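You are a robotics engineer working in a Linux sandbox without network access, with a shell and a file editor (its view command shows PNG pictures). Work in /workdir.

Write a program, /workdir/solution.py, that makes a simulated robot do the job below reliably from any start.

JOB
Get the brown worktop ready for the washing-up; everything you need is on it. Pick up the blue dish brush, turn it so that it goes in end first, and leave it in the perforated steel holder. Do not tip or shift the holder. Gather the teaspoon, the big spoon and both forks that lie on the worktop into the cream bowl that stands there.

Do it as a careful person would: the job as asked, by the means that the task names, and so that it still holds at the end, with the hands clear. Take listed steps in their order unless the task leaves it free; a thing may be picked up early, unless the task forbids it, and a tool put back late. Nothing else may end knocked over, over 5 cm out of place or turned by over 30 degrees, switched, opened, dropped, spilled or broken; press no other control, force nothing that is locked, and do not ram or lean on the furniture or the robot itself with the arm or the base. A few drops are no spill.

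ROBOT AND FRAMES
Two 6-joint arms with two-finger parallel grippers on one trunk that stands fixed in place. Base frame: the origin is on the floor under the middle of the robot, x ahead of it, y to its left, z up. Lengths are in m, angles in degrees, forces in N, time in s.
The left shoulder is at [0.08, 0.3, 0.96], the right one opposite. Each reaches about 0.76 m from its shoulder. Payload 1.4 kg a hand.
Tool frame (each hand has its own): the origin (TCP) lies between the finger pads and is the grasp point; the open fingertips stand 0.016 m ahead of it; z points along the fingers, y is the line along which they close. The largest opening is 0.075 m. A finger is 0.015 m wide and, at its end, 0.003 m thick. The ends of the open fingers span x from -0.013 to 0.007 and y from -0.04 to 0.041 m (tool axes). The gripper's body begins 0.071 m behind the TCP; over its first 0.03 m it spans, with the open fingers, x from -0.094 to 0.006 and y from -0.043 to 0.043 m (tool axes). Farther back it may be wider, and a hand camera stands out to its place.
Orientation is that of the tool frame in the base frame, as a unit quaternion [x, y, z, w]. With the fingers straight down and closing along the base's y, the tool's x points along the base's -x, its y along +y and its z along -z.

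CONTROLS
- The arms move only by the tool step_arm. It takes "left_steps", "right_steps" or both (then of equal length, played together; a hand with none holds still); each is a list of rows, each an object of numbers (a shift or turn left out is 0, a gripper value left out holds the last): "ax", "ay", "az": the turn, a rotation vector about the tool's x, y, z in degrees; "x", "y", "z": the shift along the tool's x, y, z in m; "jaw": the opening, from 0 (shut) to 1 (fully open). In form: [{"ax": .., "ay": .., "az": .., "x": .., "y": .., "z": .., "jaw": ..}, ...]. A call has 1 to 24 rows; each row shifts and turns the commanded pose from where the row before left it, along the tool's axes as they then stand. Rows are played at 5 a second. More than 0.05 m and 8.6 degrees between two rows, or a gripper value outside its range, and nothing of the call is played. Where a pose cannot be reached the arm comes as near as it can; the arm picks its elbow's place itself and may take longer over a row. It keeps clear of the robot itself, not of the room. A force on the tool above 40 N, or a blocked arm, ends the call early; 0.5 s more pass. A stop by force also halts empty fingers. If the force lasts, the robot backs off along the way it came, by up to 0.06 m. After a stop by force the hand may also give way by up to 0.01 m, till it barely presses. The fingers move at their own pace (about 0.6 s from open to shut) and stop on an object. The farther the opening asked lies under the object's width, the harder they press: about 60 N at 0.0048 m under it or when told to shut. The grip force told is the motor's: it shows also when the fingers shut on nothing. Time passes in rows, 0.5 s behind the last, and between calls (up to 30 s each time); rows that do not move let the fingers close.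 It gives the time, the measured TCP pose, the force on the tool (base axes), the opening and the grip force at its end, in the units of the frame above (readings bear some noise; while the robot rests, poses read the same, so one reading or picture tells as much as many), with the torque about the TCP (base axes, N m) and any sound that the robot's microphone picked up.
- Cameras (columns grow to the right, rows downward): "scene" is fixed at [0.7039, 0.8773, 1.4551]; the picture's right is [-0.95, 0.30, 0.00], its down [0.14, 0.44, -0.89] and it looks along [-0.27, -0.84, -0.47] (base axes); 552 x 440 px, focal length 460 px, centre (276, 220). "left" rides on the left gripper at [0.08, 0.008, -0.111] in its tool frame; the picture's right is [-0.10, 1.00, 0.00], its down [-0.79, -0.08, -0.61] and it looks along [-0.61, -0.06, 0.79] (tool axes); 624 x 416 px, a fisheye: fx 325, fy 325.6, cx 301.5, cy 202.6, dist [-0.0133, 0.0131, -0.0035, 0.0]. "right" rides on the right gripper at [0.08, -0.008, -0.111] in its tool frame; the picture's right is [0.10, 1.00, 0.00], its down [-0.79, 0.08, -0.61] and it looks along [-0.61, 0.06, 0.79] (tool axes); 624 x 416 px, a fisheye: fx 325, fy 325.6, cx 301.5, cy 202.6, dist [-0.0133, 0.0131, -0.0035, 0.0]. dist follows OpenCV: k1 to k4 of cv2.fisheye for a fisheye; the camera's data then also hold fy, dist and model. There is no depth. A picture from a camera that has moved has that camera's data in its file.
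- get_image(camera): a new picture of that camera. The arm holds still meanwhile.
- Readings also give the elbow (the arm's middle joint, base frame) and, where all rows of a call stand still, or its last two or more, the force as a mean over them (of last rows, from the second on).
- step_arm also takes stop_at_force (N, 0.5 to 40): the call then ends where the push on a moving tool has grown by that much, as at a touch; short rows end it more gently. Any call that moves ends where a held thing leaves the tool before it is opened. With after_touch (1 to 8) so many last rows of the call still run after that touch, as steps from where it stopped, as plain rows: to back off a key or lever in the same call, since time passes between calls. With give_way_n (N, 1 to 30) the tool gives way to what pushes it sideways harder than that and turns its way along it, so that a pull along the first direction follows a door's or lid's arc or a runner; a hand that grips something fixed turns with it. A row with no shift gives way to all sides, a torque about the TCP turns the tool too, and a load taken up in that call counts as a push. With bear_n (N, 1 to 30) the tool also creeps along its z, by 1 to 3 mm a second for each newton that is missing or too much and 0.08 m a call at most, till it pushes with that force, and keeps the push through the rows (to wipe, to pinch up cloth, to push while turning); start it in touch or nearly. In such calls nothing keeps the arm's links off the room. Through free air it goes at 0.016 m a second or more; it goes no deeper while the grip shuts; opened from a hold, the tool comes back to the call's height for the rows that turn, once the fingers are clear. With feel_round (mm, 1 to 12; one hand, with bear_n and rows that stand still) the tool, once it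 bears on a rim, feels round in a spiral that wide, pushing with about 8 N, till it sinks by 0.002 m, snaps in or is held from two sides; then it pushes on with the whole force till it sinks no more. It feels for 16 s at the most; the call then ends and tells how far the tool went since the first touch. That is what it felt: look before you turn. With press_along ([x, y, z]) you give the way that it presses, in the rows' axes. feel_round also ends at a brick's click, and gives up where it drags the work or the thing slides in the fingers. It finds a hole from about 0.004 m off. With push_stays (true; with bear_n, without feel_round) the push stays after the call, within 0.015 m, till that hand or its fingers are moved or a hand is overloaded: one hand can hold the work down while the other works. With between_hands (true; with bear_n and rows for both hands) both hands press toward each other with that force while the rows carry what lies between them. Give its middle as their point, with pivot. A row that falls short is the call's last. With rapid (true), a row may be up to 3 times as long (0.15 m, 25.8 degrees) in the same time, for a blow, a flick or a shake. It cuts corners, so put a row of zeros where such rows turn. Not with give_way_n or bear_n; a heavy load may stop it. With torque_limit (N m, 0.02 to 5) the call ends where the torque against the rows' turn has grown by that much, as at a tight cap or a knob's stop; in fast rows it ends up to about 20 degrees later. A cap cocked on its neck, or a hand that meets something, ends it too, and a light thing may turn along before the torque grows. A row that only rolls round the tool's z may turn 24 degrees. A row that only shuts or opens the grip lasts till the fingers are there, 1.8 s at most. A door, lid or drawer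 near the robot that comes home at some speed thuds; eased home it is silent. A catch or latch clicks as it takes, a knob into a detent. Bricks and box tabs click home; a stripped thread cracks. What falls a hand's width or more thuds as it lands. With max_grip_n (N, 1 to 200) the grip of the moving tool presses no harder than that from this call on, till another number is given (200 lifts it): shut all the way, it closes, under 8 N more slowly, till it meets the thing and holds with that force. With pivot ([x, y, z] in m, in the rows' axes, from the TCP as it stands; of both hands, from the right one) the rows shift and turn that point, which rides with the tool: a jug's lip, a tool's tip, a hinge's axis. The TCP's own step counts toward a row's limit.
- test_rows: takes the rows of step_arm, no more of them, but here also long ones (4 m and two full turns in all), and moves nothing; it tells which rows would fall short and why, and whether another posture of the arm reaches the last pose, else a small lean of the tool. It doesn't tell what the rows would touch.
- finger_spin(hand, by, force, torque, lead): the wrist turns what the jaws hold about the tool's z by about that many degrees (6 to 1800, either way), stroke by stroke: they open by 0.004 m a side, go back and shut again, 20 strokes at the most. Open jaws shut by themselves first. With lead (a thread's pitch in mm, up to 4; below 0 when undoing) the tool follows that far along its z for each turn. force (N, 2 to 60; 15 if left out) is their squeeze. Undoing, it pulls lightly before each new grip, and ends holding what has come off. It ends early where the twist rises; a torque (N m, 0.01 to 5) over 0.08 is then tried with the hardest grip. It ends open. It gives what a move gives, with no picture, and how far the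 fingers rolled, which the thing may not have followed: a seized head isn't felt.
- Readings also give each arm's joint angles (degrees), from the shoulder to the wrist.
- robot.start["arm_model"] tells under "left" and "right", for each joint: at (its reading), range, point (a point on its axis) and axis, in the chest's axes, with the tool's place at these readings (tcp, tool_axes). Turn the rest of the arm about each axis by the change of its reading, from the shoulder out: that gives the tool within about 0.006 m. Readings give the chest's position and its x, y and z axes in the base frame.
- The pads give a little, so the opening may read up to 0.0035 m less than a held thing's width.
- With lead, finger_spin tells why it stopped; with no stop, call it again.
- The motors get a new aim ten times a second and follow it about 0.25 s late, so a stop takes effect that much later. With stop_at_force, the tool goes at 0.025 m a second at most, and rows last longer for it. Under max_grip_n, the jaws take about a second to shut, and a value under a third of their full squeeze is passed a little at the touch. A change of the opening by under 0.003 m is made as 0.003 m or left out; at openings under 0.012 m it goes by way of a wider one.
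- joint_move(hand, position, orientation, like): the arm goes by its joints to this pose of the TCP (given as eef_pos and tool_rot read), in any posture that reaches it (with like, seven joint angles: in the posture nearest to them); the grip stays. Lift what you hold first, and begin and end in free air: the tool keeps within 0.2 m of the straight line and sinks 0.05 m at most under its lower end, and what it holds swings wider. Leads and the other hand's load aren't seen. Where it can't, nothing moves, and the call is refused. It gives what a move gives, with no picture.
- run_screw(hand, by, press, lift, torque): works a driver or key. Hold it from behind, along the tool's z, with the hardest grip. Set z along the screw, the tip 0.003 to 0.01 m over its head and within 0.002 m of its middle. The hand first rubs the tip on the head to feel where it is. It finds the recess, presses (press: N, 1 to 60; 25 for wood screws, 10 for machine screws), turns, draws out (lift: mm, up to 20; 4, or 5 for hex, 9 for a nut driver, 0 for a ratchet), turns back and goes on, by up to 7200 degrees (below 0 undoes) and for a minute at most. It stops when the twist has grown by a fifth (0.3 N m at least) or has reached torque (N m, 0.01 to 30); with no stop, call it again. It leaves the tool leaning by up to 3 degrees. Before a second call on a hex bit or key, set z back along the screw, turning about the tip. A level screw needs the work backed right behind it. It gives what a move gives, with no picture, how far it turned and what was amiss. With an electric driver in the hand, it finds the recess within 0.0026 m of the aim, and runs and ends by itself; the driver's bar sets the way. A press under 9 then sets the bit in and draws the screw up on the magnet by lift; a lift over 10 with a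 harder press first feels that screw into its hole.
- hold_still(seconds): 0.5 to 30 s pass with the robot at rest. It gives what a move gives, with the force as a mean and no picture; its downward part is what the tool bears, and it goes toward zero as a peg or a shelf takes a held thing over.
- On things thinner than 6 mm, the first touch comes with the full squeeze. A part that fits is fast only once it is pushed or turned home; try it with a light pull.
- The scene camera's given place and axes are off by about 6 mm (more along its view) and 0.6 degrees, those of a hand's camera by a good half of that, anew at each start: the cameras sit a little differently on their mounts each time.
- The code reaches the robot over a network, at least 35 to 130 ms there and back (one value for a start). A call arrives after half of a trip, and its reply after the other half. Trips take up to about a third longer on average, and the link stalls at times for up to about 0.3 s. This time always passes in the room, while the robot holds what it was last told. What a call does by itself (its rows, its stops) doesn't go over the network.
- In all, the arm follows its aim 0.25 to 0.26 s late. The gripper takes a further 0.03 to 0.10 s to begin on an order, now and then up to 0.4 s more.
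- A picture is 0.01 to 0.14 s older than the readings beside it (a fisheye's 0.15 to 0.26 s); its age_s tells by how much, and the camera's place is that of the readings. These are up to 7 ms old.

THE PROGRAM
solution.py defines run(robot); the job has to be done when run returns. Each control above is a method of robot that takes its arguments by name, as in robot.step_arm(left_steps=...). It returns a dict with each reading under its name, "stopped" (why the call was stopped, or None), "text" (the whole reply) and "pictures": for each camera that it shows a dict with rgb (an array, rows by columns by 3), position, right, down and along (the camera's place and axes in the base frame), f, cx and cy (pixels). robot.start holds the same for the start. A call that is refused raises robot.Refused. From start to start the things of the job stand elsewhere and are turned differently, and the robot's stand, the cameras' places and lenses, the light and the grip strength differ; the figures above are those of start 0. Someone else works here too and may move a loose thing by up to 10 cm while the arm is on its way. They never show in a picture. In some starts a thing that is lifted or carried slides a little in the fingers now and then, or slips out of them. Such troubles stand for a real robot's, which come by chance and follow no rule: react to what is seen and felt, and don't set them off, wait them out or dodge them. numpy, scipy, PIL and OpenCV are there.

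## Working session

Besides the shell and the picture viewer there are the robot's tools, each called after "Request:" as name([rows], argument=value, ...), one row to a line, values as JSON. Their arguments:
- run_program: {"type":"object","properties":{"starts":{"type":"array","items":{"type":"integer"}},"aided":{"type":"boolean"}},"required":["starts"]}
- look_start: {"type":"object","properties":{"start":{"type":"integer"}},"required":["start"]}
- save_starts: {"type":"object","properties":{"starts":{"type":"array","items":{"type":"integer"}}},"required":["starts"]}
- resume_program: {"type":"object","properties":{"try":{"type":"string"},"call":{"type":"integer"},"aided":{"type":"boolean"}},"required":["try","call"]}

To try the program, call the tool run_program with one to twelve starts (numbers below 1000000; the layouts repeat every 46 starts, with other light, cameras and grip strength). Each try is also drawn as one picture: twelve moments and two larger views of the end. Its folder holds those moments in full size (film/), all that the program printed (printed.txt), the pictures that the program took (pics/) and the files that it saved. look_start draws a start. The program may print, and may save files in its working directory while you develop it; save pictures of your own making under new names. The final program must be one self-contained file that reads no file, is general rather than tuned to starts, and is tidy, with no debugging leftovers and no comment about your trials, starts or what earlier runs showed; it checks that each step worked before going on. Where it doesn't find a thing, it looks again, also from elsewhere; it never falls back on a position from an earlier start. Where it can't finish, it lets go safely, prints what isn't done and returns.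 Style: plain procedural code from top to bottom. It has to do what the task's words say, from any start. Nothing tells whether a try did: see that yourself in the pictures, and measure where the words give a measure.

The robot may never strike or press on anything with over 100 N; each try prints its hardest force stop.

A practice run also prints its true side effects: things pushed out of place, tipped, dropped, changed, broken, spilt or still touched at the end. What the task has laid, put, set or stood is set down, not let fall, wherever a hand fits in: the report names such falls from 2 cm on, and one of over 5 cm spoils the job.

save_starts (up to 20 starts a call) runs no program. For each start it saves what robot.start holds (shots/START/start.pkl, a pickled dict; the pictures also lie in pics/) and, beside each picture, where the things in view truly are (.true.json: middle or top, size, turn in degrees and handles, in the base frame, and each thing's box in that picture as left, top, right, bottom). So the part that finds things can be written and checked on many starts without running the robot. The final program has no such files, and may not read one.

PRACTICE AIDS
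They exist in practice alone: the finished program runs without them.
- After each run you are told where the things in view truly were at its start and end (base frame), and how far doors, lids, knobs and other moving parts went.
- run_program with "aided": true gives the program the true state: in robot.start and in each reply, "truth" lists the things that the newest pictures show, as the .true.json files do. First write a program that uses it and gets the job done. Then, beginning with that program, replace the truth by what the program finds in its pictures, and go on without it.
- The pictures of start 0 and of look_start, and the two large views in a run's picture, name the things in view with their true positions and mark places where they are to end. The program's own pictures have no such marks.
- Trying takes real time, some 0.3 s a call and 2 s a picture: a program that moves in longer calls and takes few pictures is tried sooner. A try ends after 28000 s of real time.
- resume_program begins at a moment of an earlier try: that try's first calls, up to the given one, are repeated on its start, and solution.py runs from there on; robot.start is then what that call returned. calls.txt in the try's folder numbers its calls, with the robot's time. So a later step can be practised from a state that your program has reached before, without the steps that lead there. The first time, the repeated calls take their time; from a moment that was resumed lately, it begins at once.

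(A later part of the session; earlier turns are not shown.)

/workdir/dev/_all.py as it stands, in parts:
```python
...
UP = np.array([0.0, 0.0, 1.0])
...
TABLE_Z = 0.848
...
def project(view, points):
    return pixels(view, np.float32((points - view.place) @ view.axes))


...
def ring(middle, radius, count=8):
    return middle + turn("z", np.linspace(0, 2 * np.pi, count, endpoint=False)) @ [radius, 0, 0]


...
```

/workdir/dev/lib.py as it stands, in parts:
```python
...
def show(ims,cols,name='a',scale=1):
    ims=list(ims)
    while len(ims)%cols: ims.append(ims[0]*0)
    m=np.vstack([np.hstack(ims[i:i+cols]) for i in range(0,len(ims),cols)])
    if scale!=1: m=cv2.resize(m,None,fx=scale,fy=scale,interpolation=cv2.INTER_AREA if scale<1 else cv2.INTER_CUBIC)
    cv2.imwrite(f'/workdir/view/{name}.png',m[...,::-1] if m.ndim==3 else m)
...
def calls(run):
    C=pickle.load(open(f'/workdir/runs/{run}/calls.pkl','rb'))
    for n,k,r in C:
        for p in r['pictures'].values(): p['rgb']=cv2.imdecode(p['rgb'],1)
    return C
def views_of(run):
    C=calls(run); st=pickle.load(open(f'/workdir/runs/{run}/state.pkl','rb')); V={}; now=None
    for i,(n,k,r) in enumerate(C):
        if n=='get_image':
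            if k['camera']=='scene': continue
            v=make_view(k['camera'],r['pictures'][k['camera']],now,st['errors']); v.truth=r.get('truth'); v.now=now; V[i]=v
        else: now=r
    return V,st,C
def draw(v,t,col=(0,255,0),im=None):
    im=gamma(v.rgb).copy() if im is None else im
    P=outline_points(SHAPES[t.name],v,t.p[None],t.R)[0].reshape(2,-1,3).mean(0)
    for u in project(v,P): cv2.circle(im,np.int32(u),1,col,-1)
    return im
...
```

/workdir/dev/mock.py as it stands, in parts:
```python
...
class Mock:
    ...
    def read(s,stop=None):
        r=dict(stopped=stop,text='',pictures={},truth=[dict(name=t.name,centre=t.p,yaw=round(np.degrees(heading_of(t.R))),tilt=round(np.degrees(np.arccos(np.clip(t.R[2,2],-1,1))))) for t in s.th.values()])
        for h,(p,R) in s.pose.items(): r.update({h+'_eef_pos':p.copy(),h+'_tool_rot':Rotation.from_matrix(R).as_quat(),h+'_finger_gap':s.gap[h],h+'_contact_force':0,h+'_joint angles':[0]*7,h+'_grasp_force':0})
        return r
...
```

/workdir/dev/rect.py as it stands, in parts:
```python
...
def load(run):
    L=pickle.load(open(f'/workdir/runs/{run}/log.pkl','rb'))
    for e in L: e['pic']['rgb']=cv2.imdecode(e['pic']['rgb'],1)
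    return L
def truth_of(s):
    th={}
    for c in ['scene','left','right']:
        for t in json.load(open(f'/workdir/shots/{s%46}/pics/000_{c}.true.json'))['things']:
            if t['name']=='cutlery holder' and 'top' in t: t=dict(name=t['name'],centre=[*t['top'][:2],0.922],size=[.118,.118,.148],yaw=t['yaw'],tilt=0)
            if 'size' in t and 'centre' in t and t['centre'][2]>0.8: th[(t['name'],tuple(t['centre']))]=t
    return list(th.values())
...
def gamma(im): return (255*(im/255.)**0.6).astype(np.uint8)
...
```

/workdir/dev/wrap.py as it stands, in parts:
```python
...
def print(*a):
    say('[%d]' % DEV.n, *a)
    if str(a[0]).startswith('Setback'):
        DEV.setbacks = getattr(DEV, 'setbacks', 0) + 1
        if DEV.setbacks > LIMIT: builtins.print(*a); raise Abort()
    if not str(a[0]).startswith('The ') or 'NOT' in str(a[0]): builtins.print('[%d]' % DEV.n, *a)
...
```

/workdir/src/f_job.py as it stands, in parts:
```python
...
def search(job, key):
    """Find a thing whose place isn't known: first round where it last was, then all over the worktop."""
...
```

Request:
run_program(starts=[92,94,113,114,115,118,122,126,127,128,135,116])

```text
start 92: the program ran to its end; ended at 471 s after 254 calls; force stops 0; side effects: none; picture: runs/018_start92/film.png
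truly, at the start (base frame, m): dish brush middle [0.614, -0.429, 0.868], turned -1.0 degrees; cutlery holder top [0.72, -0.276, 0.852], turned 124.0 degrees; teaspoon middle [0.449, -0.27, 0.855], turned -167.0 degrees; bowl top [0.51, -0.068, 0.863], turned 160.0 degrees; spoon middle [0.52, -0.335, 0.857], turned 0.0 degrees; fork middle [0.516, 0.082, 0.859], turned 179.0 degrees; fork middle [0.52, 0.334, 0.859], turned -52.0 degrees; salt shaker middle [0.69, 0.336, 0.892], turned -90.0 degrees; white caddy middle [0.537, 0.335, 0.575], turned -69.0 degrees; cutlery drawer middle [0.59, 0.274, 0.564], slid to 0.0 (shut 0.0, open 0.3); bowl middle [0.51, -0.068, 0.879], turned 160.0 degrees
truly, at the end (base frame, m): dish brush middle [0.743, -0.263, 0.954], turned 30.0 degrees; cutlery holder top [0.72, -0.275, 0.852], turned 124.0 degrees; teaspoon middle [0.518, -0.048, 0.891], turned -147.0 degrees; bowl top [0.51, -0.068, 0.863], turned 160.0 degrees; spoon middle [0.484, -0.038, 0.898], turned -56.0 degrees; fork middle [0.511, -0.088, 0.91], turned 94.0 degrees; fork middle [0.479, -0.055, 0.904], turned -36.0 degrees; bowl middle [0.51, -0.068, 0.879], turned 160.0 degrees
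truly, parts that move: cutlery drawer slides from 0 (shut) to 300 (open) mm: 0 at the start, 0 to 0 on the way, 0 at the end; sliding worktop slides from 0 (shut) to 305 (open) mm: 0 at the start, 0 to 0.1 on the way, 0 at the end; narrow seat headrest slides from 0 (shut) to 60 (open) mm: -0 at the start, -0 to -0 on the way, -0 at the end; passenger headrest slides from 0 (shut) to 60 (open) mm: -0 at the start, -0 to -0 on the way, -0 at the end; plate drawer slides from 0 (shut) to 300 (open) mm: 0 at the start, 0 to 0 on the way, 0 at the end
[254] calls 254 real 805 s cpu 105

start 94: the program ran to its end; ended at 458 s after 243 calls; force stops 0; side effects: none; picture: runs/018_start94/film.png
truly, at the start (base frame, m): dish brush middle [0.574, -0.383, 0.868], turned 172.0 degrees; cutlery holder top [0.701, -0.08, 0.852], turned 75.0 degrees; teaspoon middle [0.531, -0.172, 0.855], turned -90.0 degrees; bowl top [0.457, 0.005, 0.863], turned 180.0 degrees; spoon middle [0.52, -0.285, 0.857], turned 0.0 degrees; fork middle [0.55, 0.13, 0.859], turned 0.0 degrees; fork middle [0.584, 0.281, 0.859], turned 66.0 degrees; bowl middle [0.457, 0.005, 0.879], turned 180.0 degrees; cutlery drawer middle [0.59, 0.324, 0.564], slid to 0.0 (shut 0.0, open 0.3); salt shaker middle [0.761, 0.44, 0.892], turned -90.0 degrees; bowl middle [0.518, 0.029, 0.6], turned -90.0 degrees; bowl middle [0.518, 0.011, 0.6], turned -91.0 degrees
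truly, at the end (base frame, m): dish brush middle [0.699, -0.106, 0.954], turned -99.0 degrees; cutlery holder top [0.701, -0.08, 0.852], turned 75.0 degrees; teaspoon middle [0.44, 0.018, 0.891], turned -66.0 degrees; bowl top [0.457, 0.005, 0.863], turned 179.0 degrees; spoon middle [0.421, -0.015, 0.899], turned 27.0 degrees; fork middle [0.43, -0.002, 0.905], turned 16.0 degrees; fork middle [0.444, -0.024, 0.904], turned 60.0 degrees
truly, parts that move: cutlery drawer slides from 0 (shut) to 300 (open) mm: 0 at the start, 0 to 0 on the way, 0 at the end; sliding worktop slides from 0 (shut) to 305 (open) mm: 0 at the start, 0 to 0 on the way, 0 at the end; narrow seat headrest slides from 0 (shut) to 60 (open) mm: -0 at the start, -0 to -0 on the way, -0 at the end; passenger headrest slides from 0 (shut) to 60 (open) mm: -0 at the start, -0 to -0 on the way, -0 at the end; plate drawer slides from 0 (shut) to 300 (open) mm: 0 at the start, 0 to 0 on the way, 0 at the end
[243] calls 243 real 808 s cpu 120

start 113: the program ran to its end; ended at 435 s after 249 calls; force stops 0; side effects: none; picture: runs/018_start113/film.png
truly, at the start (base frame, m): dish brush middle [0.533, -0.393, 0.868], turned 175.0 degrees; cutlery holder top [0.694, -0.255, 0.852], turned -175.0 degrees; teaspoon middle [0.42, -0.137, 0.855], turned 176.0 degrees; bowl top [0.437, 0.005, 0.863], turned 76.0 degrees; spoon middle [0.49, -0.277, 0.857], turned 23.0 degrees; fork middle [0.503, 0.16, 0.859], turned -175.0 degrees; fork middle [0.462, 0.311, 0.859], turned -127.0 degrees; salt shaker middle [0.64, 0.337, 0.892], turned -90.0 degrees; bowl middle [0.437, 0.005, 0.879], turned 76.0 degrees; cutlery drawer middle [0.54, 0.324, 0.564], slid to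 0.0 (shut 0.0, open 0.3); bowl middle [0.468, 0.029, 0.6], turned -90.0 degrees; bowl middle [0.468, 0.011, 0.6], turned -91.0 degrees; sliding worktop middle [0.547, -0.11, 0.837], slid to 0.0 (shut 0.0, open 0.305); bowl rack middle [0.468, 0.035, 0.552], turned -90.0 degrees
truly, at the end (base frame, m): dish brush middle [0.68, -0.28, 0.956], turned -99.0 degrees; teaspoon middle [0.447, 0.021, 0.891], turned -129.0 degrees; bowl top [0.439, 0.006, 0.863], turned 75.0 degrees; spoon middle [0.404, -0.016, 0.899], turned 21.0 degrees; fork middle [0.461, -0.011, 0.905], turned 146.0 degrees; fork middle [0.45, -0.017, 0.907], turned 126.0 degrees; salt shaker middle [0.64, 0.337, 0.892], turned -90.0 degrees
truly, parts that move: cutlery drawer slides from 0 (shut) to 300 (open) mm: 0 at the start, 0 to 0 on the way, 0 at the end; sliding worktop slides from 0 (shut) to 305 (open) mm: 0 at the start, 0 to 0 on the way, 0 at the end; narrow seat headrest slides from 0 (shut) to 60 (open) mm: -0 at the start, -0 to -0 on the way, -0 at the end; passenger headrest slides from 0 (shut) to 60 (open) mm: -0 at the start, -0 to -0 on the way, -0 at the end; plate drawer slides from 0 (shut) to 300 (open) mm: 0 at the start, 0 to 0 on the way, 0 at the end
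[249] calls 249 real 774 s cpu 97

start 114: the program ran to its end; ended at 445 s after 248 calls; force stops 0; side effects: none; picture: runs/018_start114/film.png
truly, at the start (base frame, m): dish brush middle [0.466, -0.293, 0.868], turned 151.0 degrees; teaspoon middle [0.355, -0.085, 0.855], turned 82.0 degrees; bowl top [0.483, 0.023, 0.863], turned -87.0 degrees; spoon middle [0.489, -0.152, 0.857], turned -169.0 degrees; fork middle [0.619, 0.157, 0.859], turned -89.0 degrees; fork middle [0.441, 0.327, 0.859], turned 34.0 degrees; salt shaker middle [0.604, 0.49, 0.892], turned -90.0 degrees; bowl middle [0.483, 0.023, 0.879], turned -87.0 degrees; sliding worktop middle [0.547, -0.06, 0.837], slid to 0.0 (shut 0.0, open 0.305); cutlery drawer middle [0.54, 0.374, 0.564], slid to 0.0 (shut 0.0, open 0.3); bowl middle [0.468, 0.079, 0.6], turned -90.0 degrees; bowl middle [0.468, 0.061, 0.6], turned -91.0 degrees; cutlery holder middle [0.688, -0.175, 0.922], turned -67.0 degrees; bowl rack middle [0.468, 0.085, 0.552], turned -90.0 degrees; breakfast board middle [0.51, -0.07, 0.571], turned -90.0 degrees; breakfast board middle [0.516, -0.058, 0.572], turned -90.0 degrees
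truly, at the end (base frame, m): dish brush middle [0.674, -0.151, 0.955], turned 104.0 degrees; teaspoon middle [0.486, 0.039, 0.891], turned -77.0 degrees; bowl top [0.484, 0.021, 0.863], turned -80.0 degrees; spoon middle [0.52, 0.037, 0.899], turned -158.0 degrees; fork middle [0.501, 0.036, 0.909], turned -148.0 degrees; fork middle [0.483, -0.002, 0.911], turned 70.0 degrees; salt shaker middle [0.604, 0.49, 0.892], turned -90.0 degrees
truly, parts that move: sliding worktop slides from 0 (shut) to 305 (open) mm: 0 at the start, 0 to 0 on the way, 0 at the end; cutlery drawer slides from 0 (shut) to 300 (open) mm: 0 at the start, 0 to 0 on the way, 0 at the end; passenger headrest slides from 0 (shut) to 60 (open) mm: -0 at the start, -0 to -0 on the way, -0 at the end; narrow seat headrest slides from 0 (shut) to 60 (open) mm: -0 at the start, -0 to -0 on the way, -0 at the end
[248] calls 248 real 783 s cpu 102

start 115: the program ran to its end; ended at 459 s after 245 calls; force stops 0; side effects: none; picture: runs/018_start115/film.png
truly, at the start (base frame, m): dish brush middle [0.566, -0.492, 0.868], turned -9.0 degrees; cutlery holder top [0.749, -0.318, 0.852], turned -173.0 degrees; teaspoon middle [0.467, -0.276, 0.855], turned -158.0 degrees; bowl top [0.523, -0.086, 0.863], turned -167.0 degrees; spoon middle [0.513, -0.408, 0.857], turned 177.0 degrees; fork middle [0.603, 0.063, 0.859], turned -170.0 degrees; fork middle [0.544, 0.231, 0.859], turned 121.0 degrees; white caddy middle [0.537, 0.285, 0.575], turned -69.0 degrees; salt shaker middle [0.745, 0.34, 0.892], turned -90.0 degrees; cutlery drawer middle [0.59, 0.224, 0.564], slid to 0.0 (shut 0.0, open 0.3); bowl middle [0.523, -0.086, 0.879], turned -167.0 degrees
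truly, at the end (base frame, m): dish brush middle [0.75, -0.337, 0.955], turned -64.0 degrees; teaspoon middle [0.546, -0.085, 0.891], turned -139.0 degrees; bowl top [0.522, -0.086, 0.863], turned -166.0 degrees; spoon middle [0.569, -0.081, 0.9], turned 174.0 degrees; fork middle [0.552, -0.092, 0.904], turned 162.0 degrees; fork middle [0.553, -0.101, 0.902], turned 158.0 degrees; sliding worktop middle [0.597, -0.211, 0.837], slid to 0.0001 (shut 0.0, open 0.305); bowl middle [0.522, -0.086, 0.879], turned -166.0 degrees
truly, parts that move: cutlery drawer slides from 0 (shut) to 300 (open) mm: 0 at the start, 0 to 0 on the way, 0 at the end; sliding worktop slides from 0 (shut) to 305 (open) mm: 0 at the start, 0 to 0.1 on the way, 0.1 at the end; narrow seat headrest slides from 0 (shut) to 60 (open) mm: -0 at the start, -0 to -0 on the way, -0 at the end; passenger headrest slides from 0 (shut) to 60 (open) mm: -0 at the start, -0 to -0 on the way, -0 at the end; plate drawer slides from 0 (shut) to 300 (open) mm: 0 at the start, 0 to 0 on the way, 0 at the end
[245] calls 245 real 773 s cpu 96

start 118: the program ran to its end; ended at 438 s after 247 calls; force stops 0; side effects: none; picture: runs/018_start118/film.png
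truly, at the start (base frame, m): dish brush middle [0.518, -0.43, 0.868], turned 163.0 degrees; cutlery holder top [0.694, -0.228, 0.852], turned -131.0 degrees; teaspoon middle [0.526, -0.238, 0.855], turned 0.0 degrees; bowl top [0.439, -0.058, 0.863], turned -18.0 degrees; spoon middle [0.47, -0.335, 0.857], turned 0.0 degrees; fork middle [0.565, 0.1, 0.859], turned 168.0 degrees; fork middle [0.51, 0.23, 0.859], turned 3.0 degrees; salt shaker middle [0.64, 0.319, 0.892], turned -90.0 degrees; cutlery drawer middle [0.54, 0.274, 0.564], slid to 0.0 (shut 0.0, open 0.3); bowl middle [0.439, -0.058, 0.879], turned -18.0 degrees; bowl middle [0.468, -0.021, 0.6], turned -90.0 degrees
truly, at the end (base frame, m): dish brush middle [0.674, -0.206, 0.956], turned 105.0 degrees; teaspoon middle [0.43, -0.055, 0.892], turned 33.0 degrees; bowl top [0.442, -0.056, 0.863], turned -18.0 degrees; spoon middle [0.404, -0.049, 0.9], turned -18.0 degrees; fork middle [0.455, -0.075, 0.908], turned 128.0 degrees; fork middle [0.466, -0.04, 0.907], turned -125.0 degrees; salt shaker middle [0.64, 0.319, 0.892], turned -90.0 degrees; bowl middle [0.442, -0.056, 0.879], turned -18.0 degrees; sliding worktop middle [0.547, -0.16, 0.837], slid to 0.0 (shut 0.0, open 0.305)
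truly, parts that move: cutlery drawer slides from 0 (shut) to 300 (open) mm: 0 at the start, 0 to 0 on the way, 0 at the end; sliding worktop slides from 0 (shut) to 305 (open) mm: 0 at the start, 0 to 0 on the way, 0 at the end; narrow seat headrest slides from 0 (shut) to 60 (open) mm: -0 at the start, -0 to -0 on the way, -0 at the end; passenger headrest slides from 0 (shut) to 60 (open) mm: -0 at the start, -0 to -0 on the way, -0 at the end; plate drawer slides from 0 (shut) to 300 (open) mm: 0 at the start, 0 to 0 on the way, 0 at the end
[247] calls 247 real 742 s cpu 98

start 122: the program ran to its end; ended at 464 s after 255 calls; force stops 0; side effects: none; picture: runs/018_start122/film.png
truly, at the start (base frame, m): dish brush middle [0.597, -0.42, 0.868], turned -12.0 degrees; cutlery holder top [0.632, -0.206, 0.852], turned 167.0 degrees; teaspoon middle [0.415, -0.199, 0.855], turned 177.0 degrees; bowl top [0.444, -0.056, 0.863], turned 172.0 degrees; spoon middle [0.379, -0.388, 0.857], turned -88.0 degrees; fork middle [0.5, 0.08, 0.859], turned 0.0 degrees; fork middle [0.594, 0.367, 0.859], turned -81.0 degrees; salt shaker middle [0.689, 0.39, 0.892], turned -90.0 degrees; cutlery drawer middle [0.54, 0.274, 0.564], slid to 0.0 (shut 0.0, open 0.3); bowl middle [0.444, -0.056, 0.879], turned 172.0 degrees; bowl middle [0.468, -0.021, 0.6], turned -90.0 degrees
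truly, at the end (base frame, m): dish brush middle [0.654, -0.184, 0.956], turned 15.0 degrees; teaspoon middle [0.448, -0.057, 0.891], turned -163.0 degrees; bowl top [0.442, -0.056, 0.863], turned 175.0 degrees; spoon middle [0.468, -0.079, 0.9], turned 132.0 degrees; fork middle [0.453, -0.035, 0.908], turned -115.0 degrees; fork middle [0.456, -0.041, 0.911], turned -150.0 degrees; bowl middle [0.442, -0.056, 0.879], turned 175.0 degrees; sliding worktop middle [0.547, -0.16, 0.837], slid to 0.0 (shut 0.0, open 0.305); cutlery holder middle [0.632, -0.205, 0.922], turned 166.0 degrees
truly, parts that move: cutlery drawer slides from 0 (shut) to 300 (open) mm: 0 at the start, 0 to 0 on the way, 0 at the end; sliding worktop slides from 0 (shut) to 305 (open) mm: 0 at the start, 0 to 0 on the way, 0 at the end; narrow seat headrest slides from 0 (shut) to 60 (open) mm: -0 at the start, -0 to -0 on the way, -0 at the end; passenger headrest slides from 0 (shut) to 60 (open) mm: -0 at the start, -0 to -0 on the way, -0 at the end
[255] calls 255 real 760 s cpu 97

start 126: the program ran to its end; ended at 481 s after 232 calls; force stops 0; side effects: fork was dropped, not set down; fork was let fall 7 cm into its place; picture: runs/018_start126/film.png
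truly, at the start (base frame, m): dish brush middle [0.603, -0.408, 0.868], turned -3.0 degrees; cutlery holder top [0.667, -0.23, 0.852], turned -95.0 degrees; teaspoon middle [0.421, -0.243, 0.855], turned 151.0 degrees; bowl top [0.546, -0.059, 0.863], turned 175.0 degrees; spoon middle [0.47, -0.335, 0.857], turned 0.0 degrees; fork middle [0.518, 0.072, 0.859], turned 176.0 degrees; fork middle [0.624, 0.184, 0.859], turned 179.0 degrees; salt shaker middle [0.717, 0.39, 0.892], turned -90.0 degrees; cutlery drawer middle [0.54, 0.274, 0.564], slid to 0.0 (shut 0.0, open 0.3); bowl middle [0.546, -0.059, 0.879], turned 175.0 degrees; bowl middle [0.468, -0.021, 0.6], turned -90.0 degrees
truly, at the end (base frame, m): dish brush middle [0.694, -0.233, 0.954], turned 3.0 degrees; cutlery holder top [0.668, -0.231, 0.852], turned -95.0 degrees; teaspoon middle [0.569, -0.065, 0.891], turned -174.0 degrees; bowl top [0.55, -0.056, 0.863], turned 174.0 degrees; spoon middle [0.518, -0.08, 0.898], turned 40.0 degrees; fork middle [0.56, 0.035, 0.859], turned 177.0 degrees; fork middle [0.624, 0.184, 0.859], turned 179.0 degrees; bowl middle [0.55, -0.056, 0.879], turned 174.0 degrees; sliding worktop middle [0.547, -0.16, 0.837], slid to 0.0 (shut 0.0, open 0.305); narrow seat headrest middle [0.848, 0.133, 1.091], slid to -0.0 (shut 0.0, open 0.06); salt shaker middle [0.717, 0.39, 0.892], turned -90.0 degrees; cutlery holder middle [0.668, -0.231, 0.922], turned -95.0 degrees; bowl middle [0.468, -0.021, 0.6], turned -90.0 degrees; bowl middle [0.468, -0.039, 0.6], turned -91.0 degrees; rosette sticker middle [0.789, -0.244, 1.12], turned -90.0 degrees
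truly, parts that move: cutlery drawer slides from 0 (shut) to 300 (open) mm: 0 at the start, 0 to 0 on the way, 0 at the end; sliding worktop slides from 0 (shut) to 305 (open) mm: 0 at the start, 0 to 0 on the way, 0 at the end; narrow seat headrest slides from 0 (shut) to 60 (open) mm: -0 at the start, -0 to -0 on the way, -0 at the end; passenger headrest slides from 0 (shut) to 60 (open) mm: -0 at the start, -0 to -0 on the way, -0 at the end; plate drawer slides from 0 (shut) to 300 (open) mm: 0 at the start, 0 to 0 on the way, 0 at the end
[120] Setback: the teaspoon isn't in the fingers.
[214] Setback: the first fork isn't in the fingers.
[226] Setback: the first fork can't be reached where it lies.
[229] Setback: the first fork can't be reached where it lies.
Setback: the first fork can't be reached where it lies.
[232] aborted
[232] calls 232 real 912 s cpu 211

start 127: the program ran to its end; ended at 436 s after 246 calls; force stops 0; side effects: none; picture: runs/018_start127/film.png
truly, at the start (base frame, m): dish brush middle [0.53, -0.366, 0.868], turned 178.0 degrees; cutlery holder top [0.663, -0.196, 0.852], turned 15.0 degrees; teaspoon middle [0.409, -0.173, 0.855], turned -177.0 degrees; bowl top [0.437, -0.013, 0.863], turned -61.0 degrees; spoon middle [0.45, -0.234, 0.857], turned 176.0 degrees; fork middle [0.449, 0.151, 0.859], turned 8.0 degrees; fork middle [0.419, 0.413, 0.859], turned -51.0 degrees; salt shaker middle [0.57, 0.44, 0.892], turned -90.0 degrees; bowl middle [0.437, -0.013, 0.879], turned -61.0 degrees; cutlery drawer middle [0.54, 0.324, 0.564], slid to 0.0 (shut 0.0, open 0.3); bowl middle [0.468, 0.029, 0.6], turned -90.0 degrees; bowl middle [0.468, 0.011, 0.6], turned -91.0 degrees; sliding worktop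 middle [0.547, -0.11, 0.837], slid to 0.0 (shut 0.0, open 0.305)
truly, at the end (base frame, m): dish brush middle [0.649, -0.173, 0.954], turned 105.0 degrees; cutlery holder top [0.663, -0.196, 0.852], turned 15.0 degrees; teaspoon middle [0.451, 0.002, 0.891], turned -135.0 degrees; bowl top [0.437, -0.013, 0.863], turned -62.0 degrees; spoon middle [0.469, -0.014, 0.901], turned -176.0 degrees; fork middle [0.407, -0.004, 0.916], turned 6.0 degrees; fork middle [0.432, -0.023, 0.92], turned 66.0 degrees; salt shaker middle [0.57, 0.44, 0.892], turned -90.0 degrees
truly, parts that move: cutlery drawer slides from 0 (shut) to 300 (open) mm: 0 at the start, 0 to 0 on the way, 0 at the end; sliding worktop slides from 0 (shut) to 305 (open) mm: 0 at the start, 0 to 0.1 on the way, 0.1 at the end; narrow seat headrest slides from 0 (shut) to 60 (open) mm: -0 at the start, -0 to -0 on the way, -0 at the end; passenger headrest slides from 0 (shut) to 60 (open) mm: -0 at the start, -0 to -0 on the way, -0 at the end; plate drawer slides from 0 (shut) to 300 (open) mm: 0 at the start, 0 to 0 on the way, 0 at the end; cool box lid turns from 0 (shut) to 93 (open) degrees: -0 at the start, -0 to -0 on the way, -0 at the end
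[246] calls 246 real 757 s cpu 96

start 128: the simulator could not run this start; take another

start 135: the program ran to its end; ended at 480 s after 258 calls; force stops 0; side effects: none; picture: runs/018_start135/film.png
truly, at the start (base frame, m): dish brush middle [0.58, -0.373, 0.868], turned 167.0 degrees; cutlery holder top [0.663, -0.099, 0.852], turned 104.0 degrees; teaspoon middle [0.444, -0.223, 0.855], turned -178.0 degrees; bowl top [0.458, -0.051, 0.863], turned -88.0 degrees; spoon middle [0.52, -0.285, 0.857], turned 0.0 degrees; fork middle [0.53, 0.123, 0.859], turned -34.0 degrees; fork middle [0.539, 0.334, 0.859], turned 162.0 degrees; bowl middle [0.458, -0.051, 0.879], turned -88.0 degrees; cutlery drawer middle [0.59, 0.324, 0.564], slid to 0.0 (shut 0.0, open 0.3); salt shaker middle [0.773, 0.44, 0.892], turned -90.0 degrees; bowl middle [0.518, 0.029, 0.6], turned -90.0 degrees; bowl middle [0.518, 0.011, 0.6], turned -91.0 degrees
truly, at the end (base frame, m): dish brush middle [0.643, -0.082, 0.954], turned 130.0 degrees; teaspoon middle [0.477, -0.054, 0.891], turned -164.0 degrees; bowl top [0.458, -0.051, 0.863], turned -88.0 degrees; spoon middle [0.431, -0.084, 0.899], turned 56.0 degrees; fork middle [0.447, -0.075, 0.907], turned 67.0 degrees; fork middle [0.476, -0.074, 0.905], turned 126.0 degrees; bowl middle [0.458, -0.051, 0.879], turned -88.0 degrees
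truly, parts that move: cutlery drawer slides from 0 (shut) to 300 (open) mm: 0 at the start, 0 to 0 on the way, 0 at the end; sliding worktop slides from 0 (shut) to 305 (open) mm: 0 at the start, 0 to 0 on the way, 0 at the end; narrow seat headrest slides from 0 (shut) to 60 (open) mm: -0 at the start, -0 to -0 on the way, -0 at the end; passenger headrest slides from 0 (shut) to 60 (open) mm: -0 at the start, -0 to -0 on the way, -0 at the end; plate drawer slides from 0 (shut) to 300 (open) mm: 0 at the start, 0 to 0 on the way, 0 at the end
[258] calls 258 real 826 s cpu 108

start 116: the program ran to its end; ended at 490 s after 252 calls; force stops 0; side effects: none; picture: runs/018_start116/film.png
truly, at the start (base frame, m): dish brush middle [0.483, -0.445, 0.868], turned -175.0 degrees; cutlery holder top [0.651, -0.203, 0.852], turned 113.0 degrees; teaspoon middle [0.453, -0.208, 0.855], turned -167.0 degrees; bowl top [0.472, -0.075, 0.863], turned 90.0 degrees; spoon middle [0.52, -0.335, 0.857], turned 0.0 degrees; fork middle [0.61, -0.013, 0.859], turned 102.0 degrees; fork middle [0.562, 0.342, 0.859], turned -149.0 degrees; salt shaker middle [0.69, 0.339, 0.892], turned -90.0 degrees; white caddy middle [0.537, 0.335, 0.575], turned -69.0 degrees; bowl middle [0.472, -0.075, 0.879], turned 90.0 degrees; cutlery drawer middle [0.59, 0.274, 0.564], slid to 0.0 (shut 0.0, open 0.3)
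truly, at the end (base frame, m): dish brush middle [0.635, -0.18, 0.955], turned 101.0 degrees; teaspoon middle [0.482, -0.058, 0.891], turned -149.0 degrees; bowl top [0.472, -0.075, 0.863], turned 90.0 degrees; spoon middle [0.446, -0.045, 0.898], turned -46.0 degrees; fork middle [0.483, -0.083, 0.915], turned 153.0 degrees; fork middle [0.495, -0.1, 0.906], turned 158.0 degrees; bowl middle [0.472, -0.075, 0.879], turned 90.0 degrees; cutlery holder middle [0.65, -0.203, 0.922], turned 113.0 degrees
truly, parts that move: cutlery drawer slides from 0 (shut) to 300 (open) mm: 0 at the start, 0 to 0 on the way, 0 at the end; sliding worktop slides from 0 (shut) to 305 (open) mm: 0 at the start, 0 to 0.1 on the way, 0.1 at the end; narrow seat headrest slides from 0 (shut) to 60 (open) mm: -0 at the start, -0 to -0 on the way, -0 at the end; passenger headrest slides from 0 (shut) to 60 (open) mm: -0 at the start, -0 to -0 on the way, -0 at the end; plate drawer slides from 0 (shut) to 300 (open) mm: 0 at the start, 0 to 0 on the way, 0 at the end; cool box lid turns from 0 (shut) to 93 (open) degrees: -0 at the start, -0 to -0 on the way, -0 at the end
[252] calls 252 real 815 s cpu 113
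```

```bash
cd /workdir; sed -n '/teaspoon       /,$p' runs/018_start126/log.txt | cut -c1-150 | tail -n +2 | head -70; sed -n '205,218p' runs/018_start126/calls.txt
```

```text
   [60] big spoon      0.68/0.70 at [ 468. -336.  859.] yaw 1 tilt 2
   [60] first fork     0.66/0.46 at [513.  72. 860.] yaw 177 tilt 0
   [60] second fork    0.51/0.57 at [617. 186. 857.] yaw 180 tilt 0
   [63] brush          0.94/1.00 at [ 600. -407.  868.] yaw -2 tilt 1
   plan brush right 0 [ 0.05  0.51 -0.13 -0.07 -0.07  0.1  -0.01 -0.    0.33 -0.08 -0.03  0.01] 0.0 0.0
   [67] brush          0.78/0.61 at [ 602. -410.  868.] yaw -2 tilt 1
   [70] brush          0.77/0.58 at [ 599. -409.  869.] yaw -2 tilt 2
   at grasp [ 1.36 -1.45  2.49] [-7.5, 1.8, -1.8]
   gap 0.0172 50.6 [7.5, -0.1, 2.9]
   [85] holder         0.78/1.00 at [ 667. -228.]
   [85] held before    0.00/0.00 at [ 652. -238. 1146.] yaw -8 tilt 84
   [85] held brush     0.59/1.00 at [ 654. -240. 1142.] yaw -15 tilt 77
   place [-0.06  0.04 -0.05 -0.02 -0.    0.3  -0.03 -0.03 -0.01] 0.01 0.022
   lowered [-0.26  0.98  3.35] [-2.4, -0.4, 0.8]
   [93] let go         0.00/0.00 at [ 675. -241.  975.] yaw -5 tilt 65
   [104] brush in       0.82/0.75 at [ 691. -232.  949.] yaw 2 tilt 46
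   [104] brush loose    0.17/0.53 at [ 808. -284.  868.] yaw -8 tilt 0
   [107] teaspoon       0.85/1.00 at [ 418. -244.  855.] yaw 149 tilt 0
   plan teaspoon right 3 [ 0.01  0.23 -0.    3.81  0.23  0.05  0.01  0.01  0.05] 0.0 0.0
   [111] teaspoon       0.96/1.00 at [ 421. -244.  855.] yaw 151 tilt 0
   [114] teaspoon       0.94/1.00 at [ 422. -246.  855.] yaw 150 tilt 0
   at grasp [0.65 0.5  1.55] [-0.3, 0.5, 5.9]
   gap 0.0047 51.0 [-0.4, 0.0, 5.4]
   STOP call 120 stopped in row 8 (right hand): the held thing left the tool; the commanded pose is now the measured one
[120] Setback: the teaspoon isn't in the fingers.
   [132] teaspoon loose 0.76/1.00 at [ 416. -244.  857.] yaw 147 tilt 1
   [135] teaspoon       0.88/1.00 at [ 417. -245.  858.] yaw 148 tilt 1
   plan teaspoon right 3 [ 0.01  0.28 -0.    3.46  0.23 -0.02  0.01  0.    0.05] 0.0 0.0
   [139] teaspoon       0.96/1.00 at [ 418. -246.  857.] yaw 149 tilt 1
   [142] teaspoon       0.94/1.00 at [ 417. -246.  857.] yaw 149 tilt 1
   at grasp [ 0.27 -0.76  1.4 ] [-1.5, 0.9, 5.6]
   gap 0.0047 50.6 [-1.5, 0.2, 5.3]
   [150] bowl           0.95/0.67 at [544. -62.]
   place [ 3.58  0.23 -0.    0.01  0.    0.05] 0.0 0.005
   lowered [ 0.95 -1.46  3.42] [7.1, 4.8, 1.0]
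   [157] let go         0.00/0.00 at [552. -59. 899.] yaw -155 tilt 13
   [166] teaspoon in    0.63/1.00 at [562. -60. 894.] yaw -155 tilt 13
   [166] teaspoon loose 0.23/0.86 at [384. 136. 855.] yaw -175 tilt 0
   [169] big spoon      0.85/1.00 at [ 468. -338.  860.] yaw 1 tilt 2
   plan big spoon right 0 [-0.    0.6  -0.    0.75  0.19 -0.04 -0.02 -0.02  0.06] 0.0 0.0
   [173] big spoon      0.92/0.69 at [ 463. -336.  860.] yaw 2 tilt 2
   [176] big spoon      0.86/0.67 at [ 461. -334.  861.] yaw 3 tilt 2
   at grasp [ 0.86  0.41 -0.49] [-6.7, -0.4, 3.1]
   gap 0.007 50.9 [-3.9, -0.4, 1.9]
   [184] bowl           0.96/0.75 at [544. -63.]
   place [ 0.71  0.19 -0.05 -0.02 -0.01  0.06] 0.0 0.006
   lowered [ 1.01 -1.11  3.49] [6.5, 3.1, 2.1]
   [188] let go         0.00/0.00 at [526. -79. 911.] yaw 41 tilt 11
   [197] big spoon in   0.63/0.59 at [514. -79. 894.] yaw 44 tilt 21
   [197] big spoon loose 0.26/0.43 at [ 408. -159.  857.] yaw -141 tilt 0
   [202] first fork     0.81/1.00 at [513.  71. 860.] yaw 176 tilt 0
   plan first fork left 3 [ 0.    0.67  0.    2.48  0.17  0.06  0.02 -0.01  0.06] 0.0 0.0
   [206] first fork     0.83/1.00 at [520.  73. 860.] yaw 175 tilt 1
   [209] first fork     0.77/0.61 at [512.  76. 860.] yaw 177 tilt 0
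   [209] bowl?          0.31/0.53 at [526. -61.]
   at grasp [-0.18 -1.54 -3.  ] [-5.3, 2.7, 1.6]
   gap 0.006 51.0 [-4.7, 2.1, 2.6]
   STOP call 214 stopped in row 6 (left hand): the held thing left the tool; the commanded pose is now the measured one
[214] Setback: the first fork isn't in the fingers.
   [223] first fork in  0.50/0.64 at [563. -59. 903.] yaw -179 tilt 10
   [223] fork loose     0.57/0.86 at [560.  37. 859.] yaw 177 tilt 2
   [226] first fork     0.67/1.00 at [562.  38. 858.] yaw 178 tilt 2
   plan first fork left 3 [ 0.01  0.12 -0.96  3.62  0.18  0.04  0.01  0.02  0.07] 1.35 0.0
[226] Setback: the first fork can't be reached where it lies.
   [229] first fork     0.58/1.00 at [559.  38. 858.] yaw 178 tilt 2
   plan first fork left 3 [ 0.01  0.1  -0.94  3.31  0.16  0.07  0.02  0.01  0.07] 1.14 0.0
[229] Setback: the first fork can't be reached where it lies.
   [232] first fork     0.59/1.00 at [559.  34. 858.] yaw 178 tilt 2
   plan first fork left 3 [ 0.01  0.1  -0.96  3.13  0.11  0.19  0.02 -0.    0.07] 1.3 0.0
[232] Setback: the first fork can't be reached where it lies.
205 383.2 s hold_still
206 383.3 s get_image
207 385.4 s step_arm
208 386.5 s hold_still
209 386.6 s get_image
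210 388.8 s step_arm
211 390.4 s step_arm
212 391.4 s step_arm
213 393.6 s step_arm
214 396.6 s step_arm
215 400.3 s step_arm
216 401.4 s hold_still
217 401.6 s get_image
218 403.7 s step_arm
```

View /workdir/runs/018_start126/film.png

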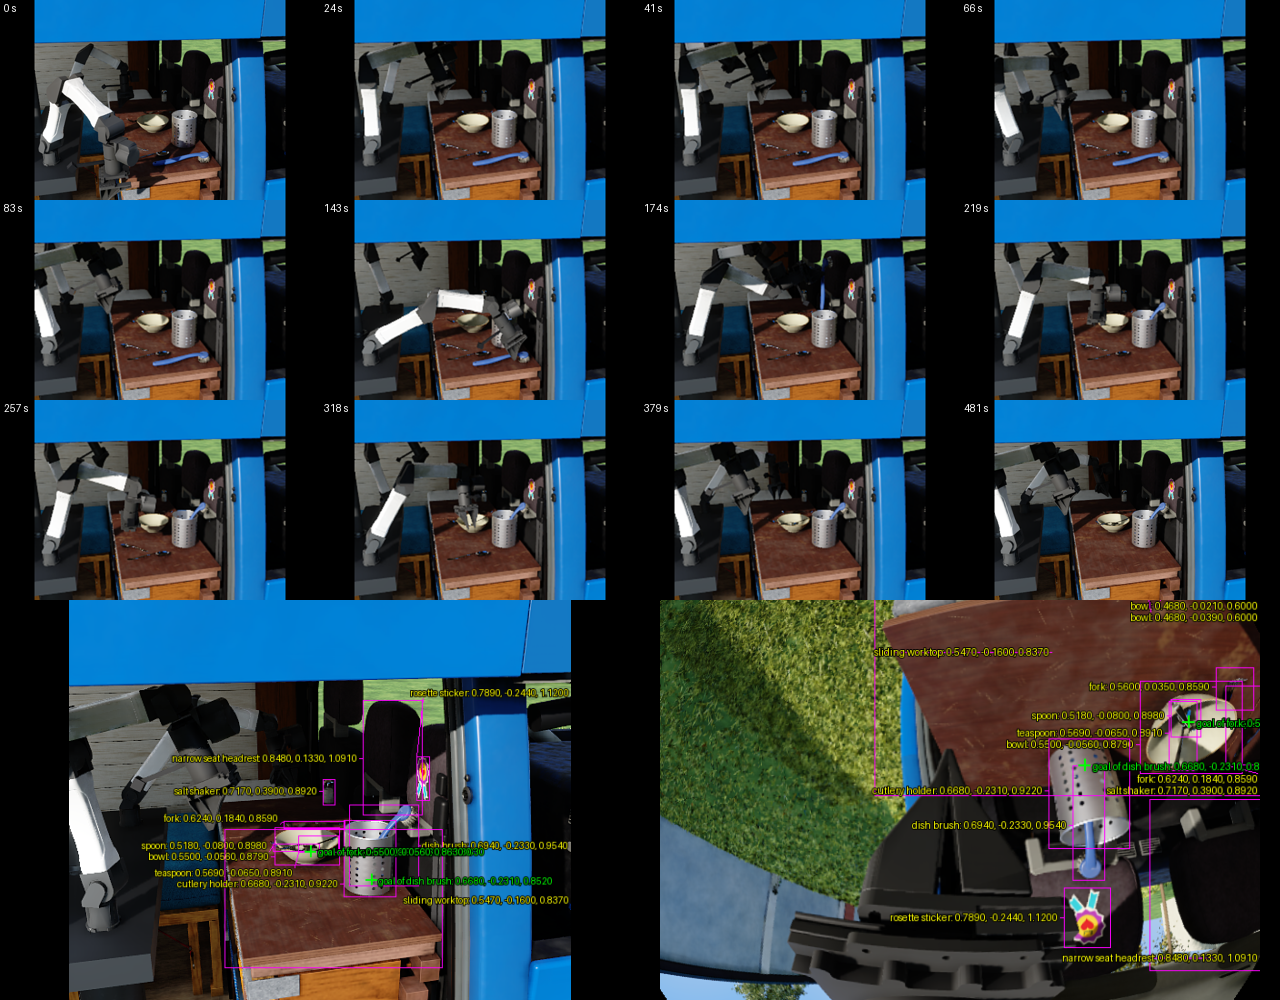

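```bash
cd /workdir/dev && cat > t_slip.py <<'E'
import pickle,glob,numpy as np
np.set_printoptions(precision=1,suppress=True)
ok=[]
for d in sorted(glob.glob('/workdir/runs/01[2348]_*')):
    try: C=pickle.load(open(d+'/calls.pkl','rb'))
    except Exception: continue
    for i,(n,k,r) in enumerate(C):
        if r.get('stopped') and 'left the tool' in r['stopped']:
            h='left' if 'left hand' in r['stopped'] else 'right'
            j=max(m for m in range(i) if C[m][0]=='step_arm' and C[m][1].get(h+'_steps')==[{'jaw':0.0}]); g=C[j][2]
            print(d[14:],i,h,'gaps',[round(c[2][h+'_finger_gap']*1e3,1) for c in C[j:i+1]],'grip',[c[2][h+'_grasp_force'] for c in C[j:i+1]],'moved',(np.array(r[h+'_eef_pos'])-g[h+'_eef_pos'])*1e3)
E
python3 t_slip.py; grep -h "  gap" ../runs/018*/log.txt | awk '{printf "%.1f ", $2*1000} END {print ""}'
```

```text
013_start50 220 left gaps [6.3, 0.0] grip [51.7, 39.9] moved [-2.6 -3.9 38.7]
014_start17 123 right gaps [4.4, 0.0] grip [50.5, 38.6] moved [ 0.   1.  35.2]
014_start17 253 left gaps [5.5, 5.5, 0.0] grip [51.1, 50.8, 39.5] moved [ -5.4 -59.8  60.7]
014_start23 215 right gaps [4.5, 4.5, 0.0] grip [53.8, 54.1, 41.2] moved [ 48.8 156.8 114.8]
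014_start32 235 left gaps [6.3, 6.3, 0.0] grip [50.4, 49.5, 39.0] moved [-17.7 -30.1  74.9]
018_start126 120 right gaps [4.7, 0.0] grip [51.0, 39.3] moved [-4.5  3.  27.2]
018_start126 214 left gaps [6.0, 6.0, 0.0] grip [51.0, 51.5, 39.4] moved [ 31.4 -56.3 106.1]
17.2 4.7 6.5 6.2 6.0 17.5 4.7 5.3 6.0 6.0 19.0 4.8 5.4 7.1 5.4 17.5 4.9 5.3 6.5 6.1 17.8 5.3 7.0 5.9 5.9 16.8 4.9 6.1 6.0 1.9 17.2 4.7 4.7 7.0 6.0 16.9 4.5 5.3 6.0 7.2 16.9 4.8 5.4 6.1 6.0 18.3 5.0 5.7 6.2 6.2 17.7 4.6 5.7 6.4 6.0 
```

```bash
cd /workdir/dev && cat > t_bowl.py <<'E'
from lib import *
import json
ims=[]
for s in (3,5,10):
    S=pickle.load(open(f'/workdir/shots/{s}/start.pkl','rb')); P=S['pictures']['scene']; t=[t for t in truth_of(s) if t['name']=='bowl' and t['centre'][2]>.8][0]
    A=np.array([P['right'],P['down'],P['along']]); c=np.r_[t['centre'][:2],TABLE_Z]
    pr=lambda X:(lambda l:l[...,:2]/l[...,2:]*P['f']+[P['cx'],P['cy']])((X-P['position'])@A.T)
    u=pr(c+[0,0,.03]).astype(int); im=cv2.resize(gamma(P['rgb'])[u[1]-35:u[1]+35,u[0]-50:u[0]+50],None,fx=4.5,fy=4.5,interpolation=cv2.INTER_CUBIC)
    for z in (0,.015,.03,.045,.062):
        for q in (pr(ring(c+z*UP,min(.086,.056+.6*z),40))-(u-[50,35])+.5)*4.5: cv2.circle(im,np.int32(q),1,(0,255,0),-1)
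    ims.append(im)
show(ims,3)
E
python3 t_bowl.py
```

```text
(no output)
```

View /workdir/view/a.png

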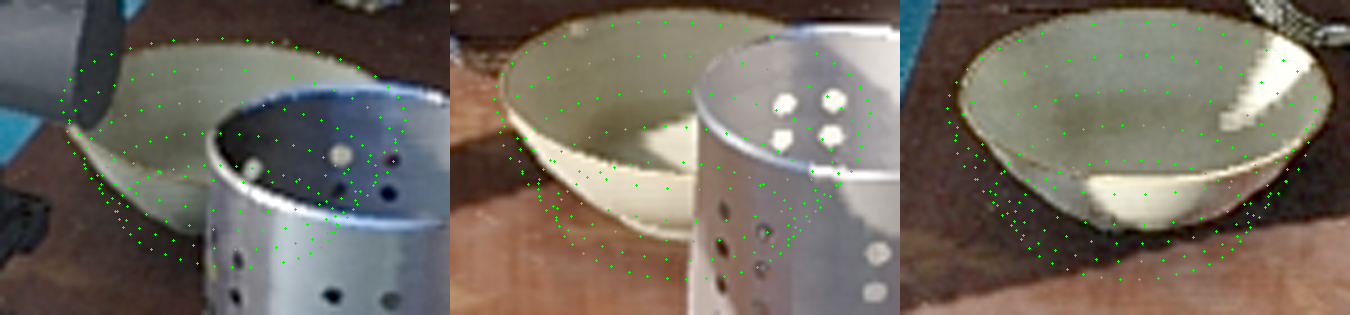

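```bash
cd /workdir/dev && cat > t_sep.py <<'E'
import glob,re,numpy as np
good=[];bad=[];fin=[]
for d in sorted(glob.glob('/workdir/runs/01[348]_*')):
    try: L=open(d+'/log.txt').read().split('\n')
    except Exception: continue
    state=None;inside=None
    for l in L:
        if 'let go' in l: state='put'
        if "isn't in the fingers" in l: state='slip'
        m=re.search(r'\[(\d+)\] (teaspoon|big spoon|first fork|second fork|fork) (in|loose) +([\d.-]+)/([\d.]+) at \[(.*?)\]',l)
        if not m: continue
        if m[3]=='in': inside=float(m[4]); continue
        rec=(inside,float(m[4]),float(m[5]),d[14:],m[1],m[6])
        (good if state=='put' else bad if state=='slip' else fin).append(rec); inside=None; state=None
print('put: in fits',np.percentile([g[0] for g in good if g[0]],[0,2,10,50]),'n',len(good))
print('false loose',sorted([g[1:] for g in good+fin],reverse=True)[:8])
print('slips',[b[:3] for b in bad])
E
python3 t_sep.py; cat > t_in3.py <<'E'
from lib import *
ims=[]
for a in sys.argv[1:]:
    run,n,c=a.split(':'); n=int(n); V,st,C=views_of(run)
    R=[(k,t,th,d) for m,k,t,th,d in st['reports'] if m==n]; vs=[V[i] for i in sorted(V) if i<=n][-int(c):]; th=R[-1][2]
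    for v in vs:
        im=gamma(v.rgb).copy()
        for key in R[-1][3]: draw(v,th[key],(255,255,0),im)
        for k,t,_,_ in R:
            if k.endswith(' in') or k.endswith('loose'): draw(v,t,(0,255,0) if k.endswith(' in') else (255,0,0),im)
        cc=project(v,th['bowl'].p+[0,0,.03]).astype(int); x=np.clip(cc[0]-150,0,624-300); y=np.clip(cc[1]-150,0,116)
        ims.append(im[y:y+300,x:x+300].copy())
show(ims,3,scale=1.5)
E
python3 t_in3.py 018_start126:223:3
```

```text
put: in fits [0.26  0.312 0.442 0.55 ] n 104
false loose [(0.75, 1.0, '013_start53', '266', '552.  46. 852.'), (0.73, 1.0, '013_start50', '301', '542. 228. 858.'), (0.54, 0.65, '018_start113', '248', '333.   9. 852.'), (0.49, 0.64, '018_start113', '248', '331. -15. 859.'), (0.49, 0.64, '018_start113', '248', '331. -15. 859.'), (0.47, 0.46, '018_start135', '207', ' 372. -149.  859.'), (0.46, 0.68, '018_start94', '166', '370. 104. 857.'), (0.46, 0.19, '013_start53', '178', '562.  43. 857.')]
slips [(None, 0.87, 1.0), (None, 0.88, 1.0), (None, 0.45, 1.0), (None, 0.81, 1.0), (0.21, 0.82, 1.0), (0.32, 0.87, 0.94), (None, 0.73, 1.0), (None, 0.76, 1.0), (0.5, 0.57, 0.86)]
```

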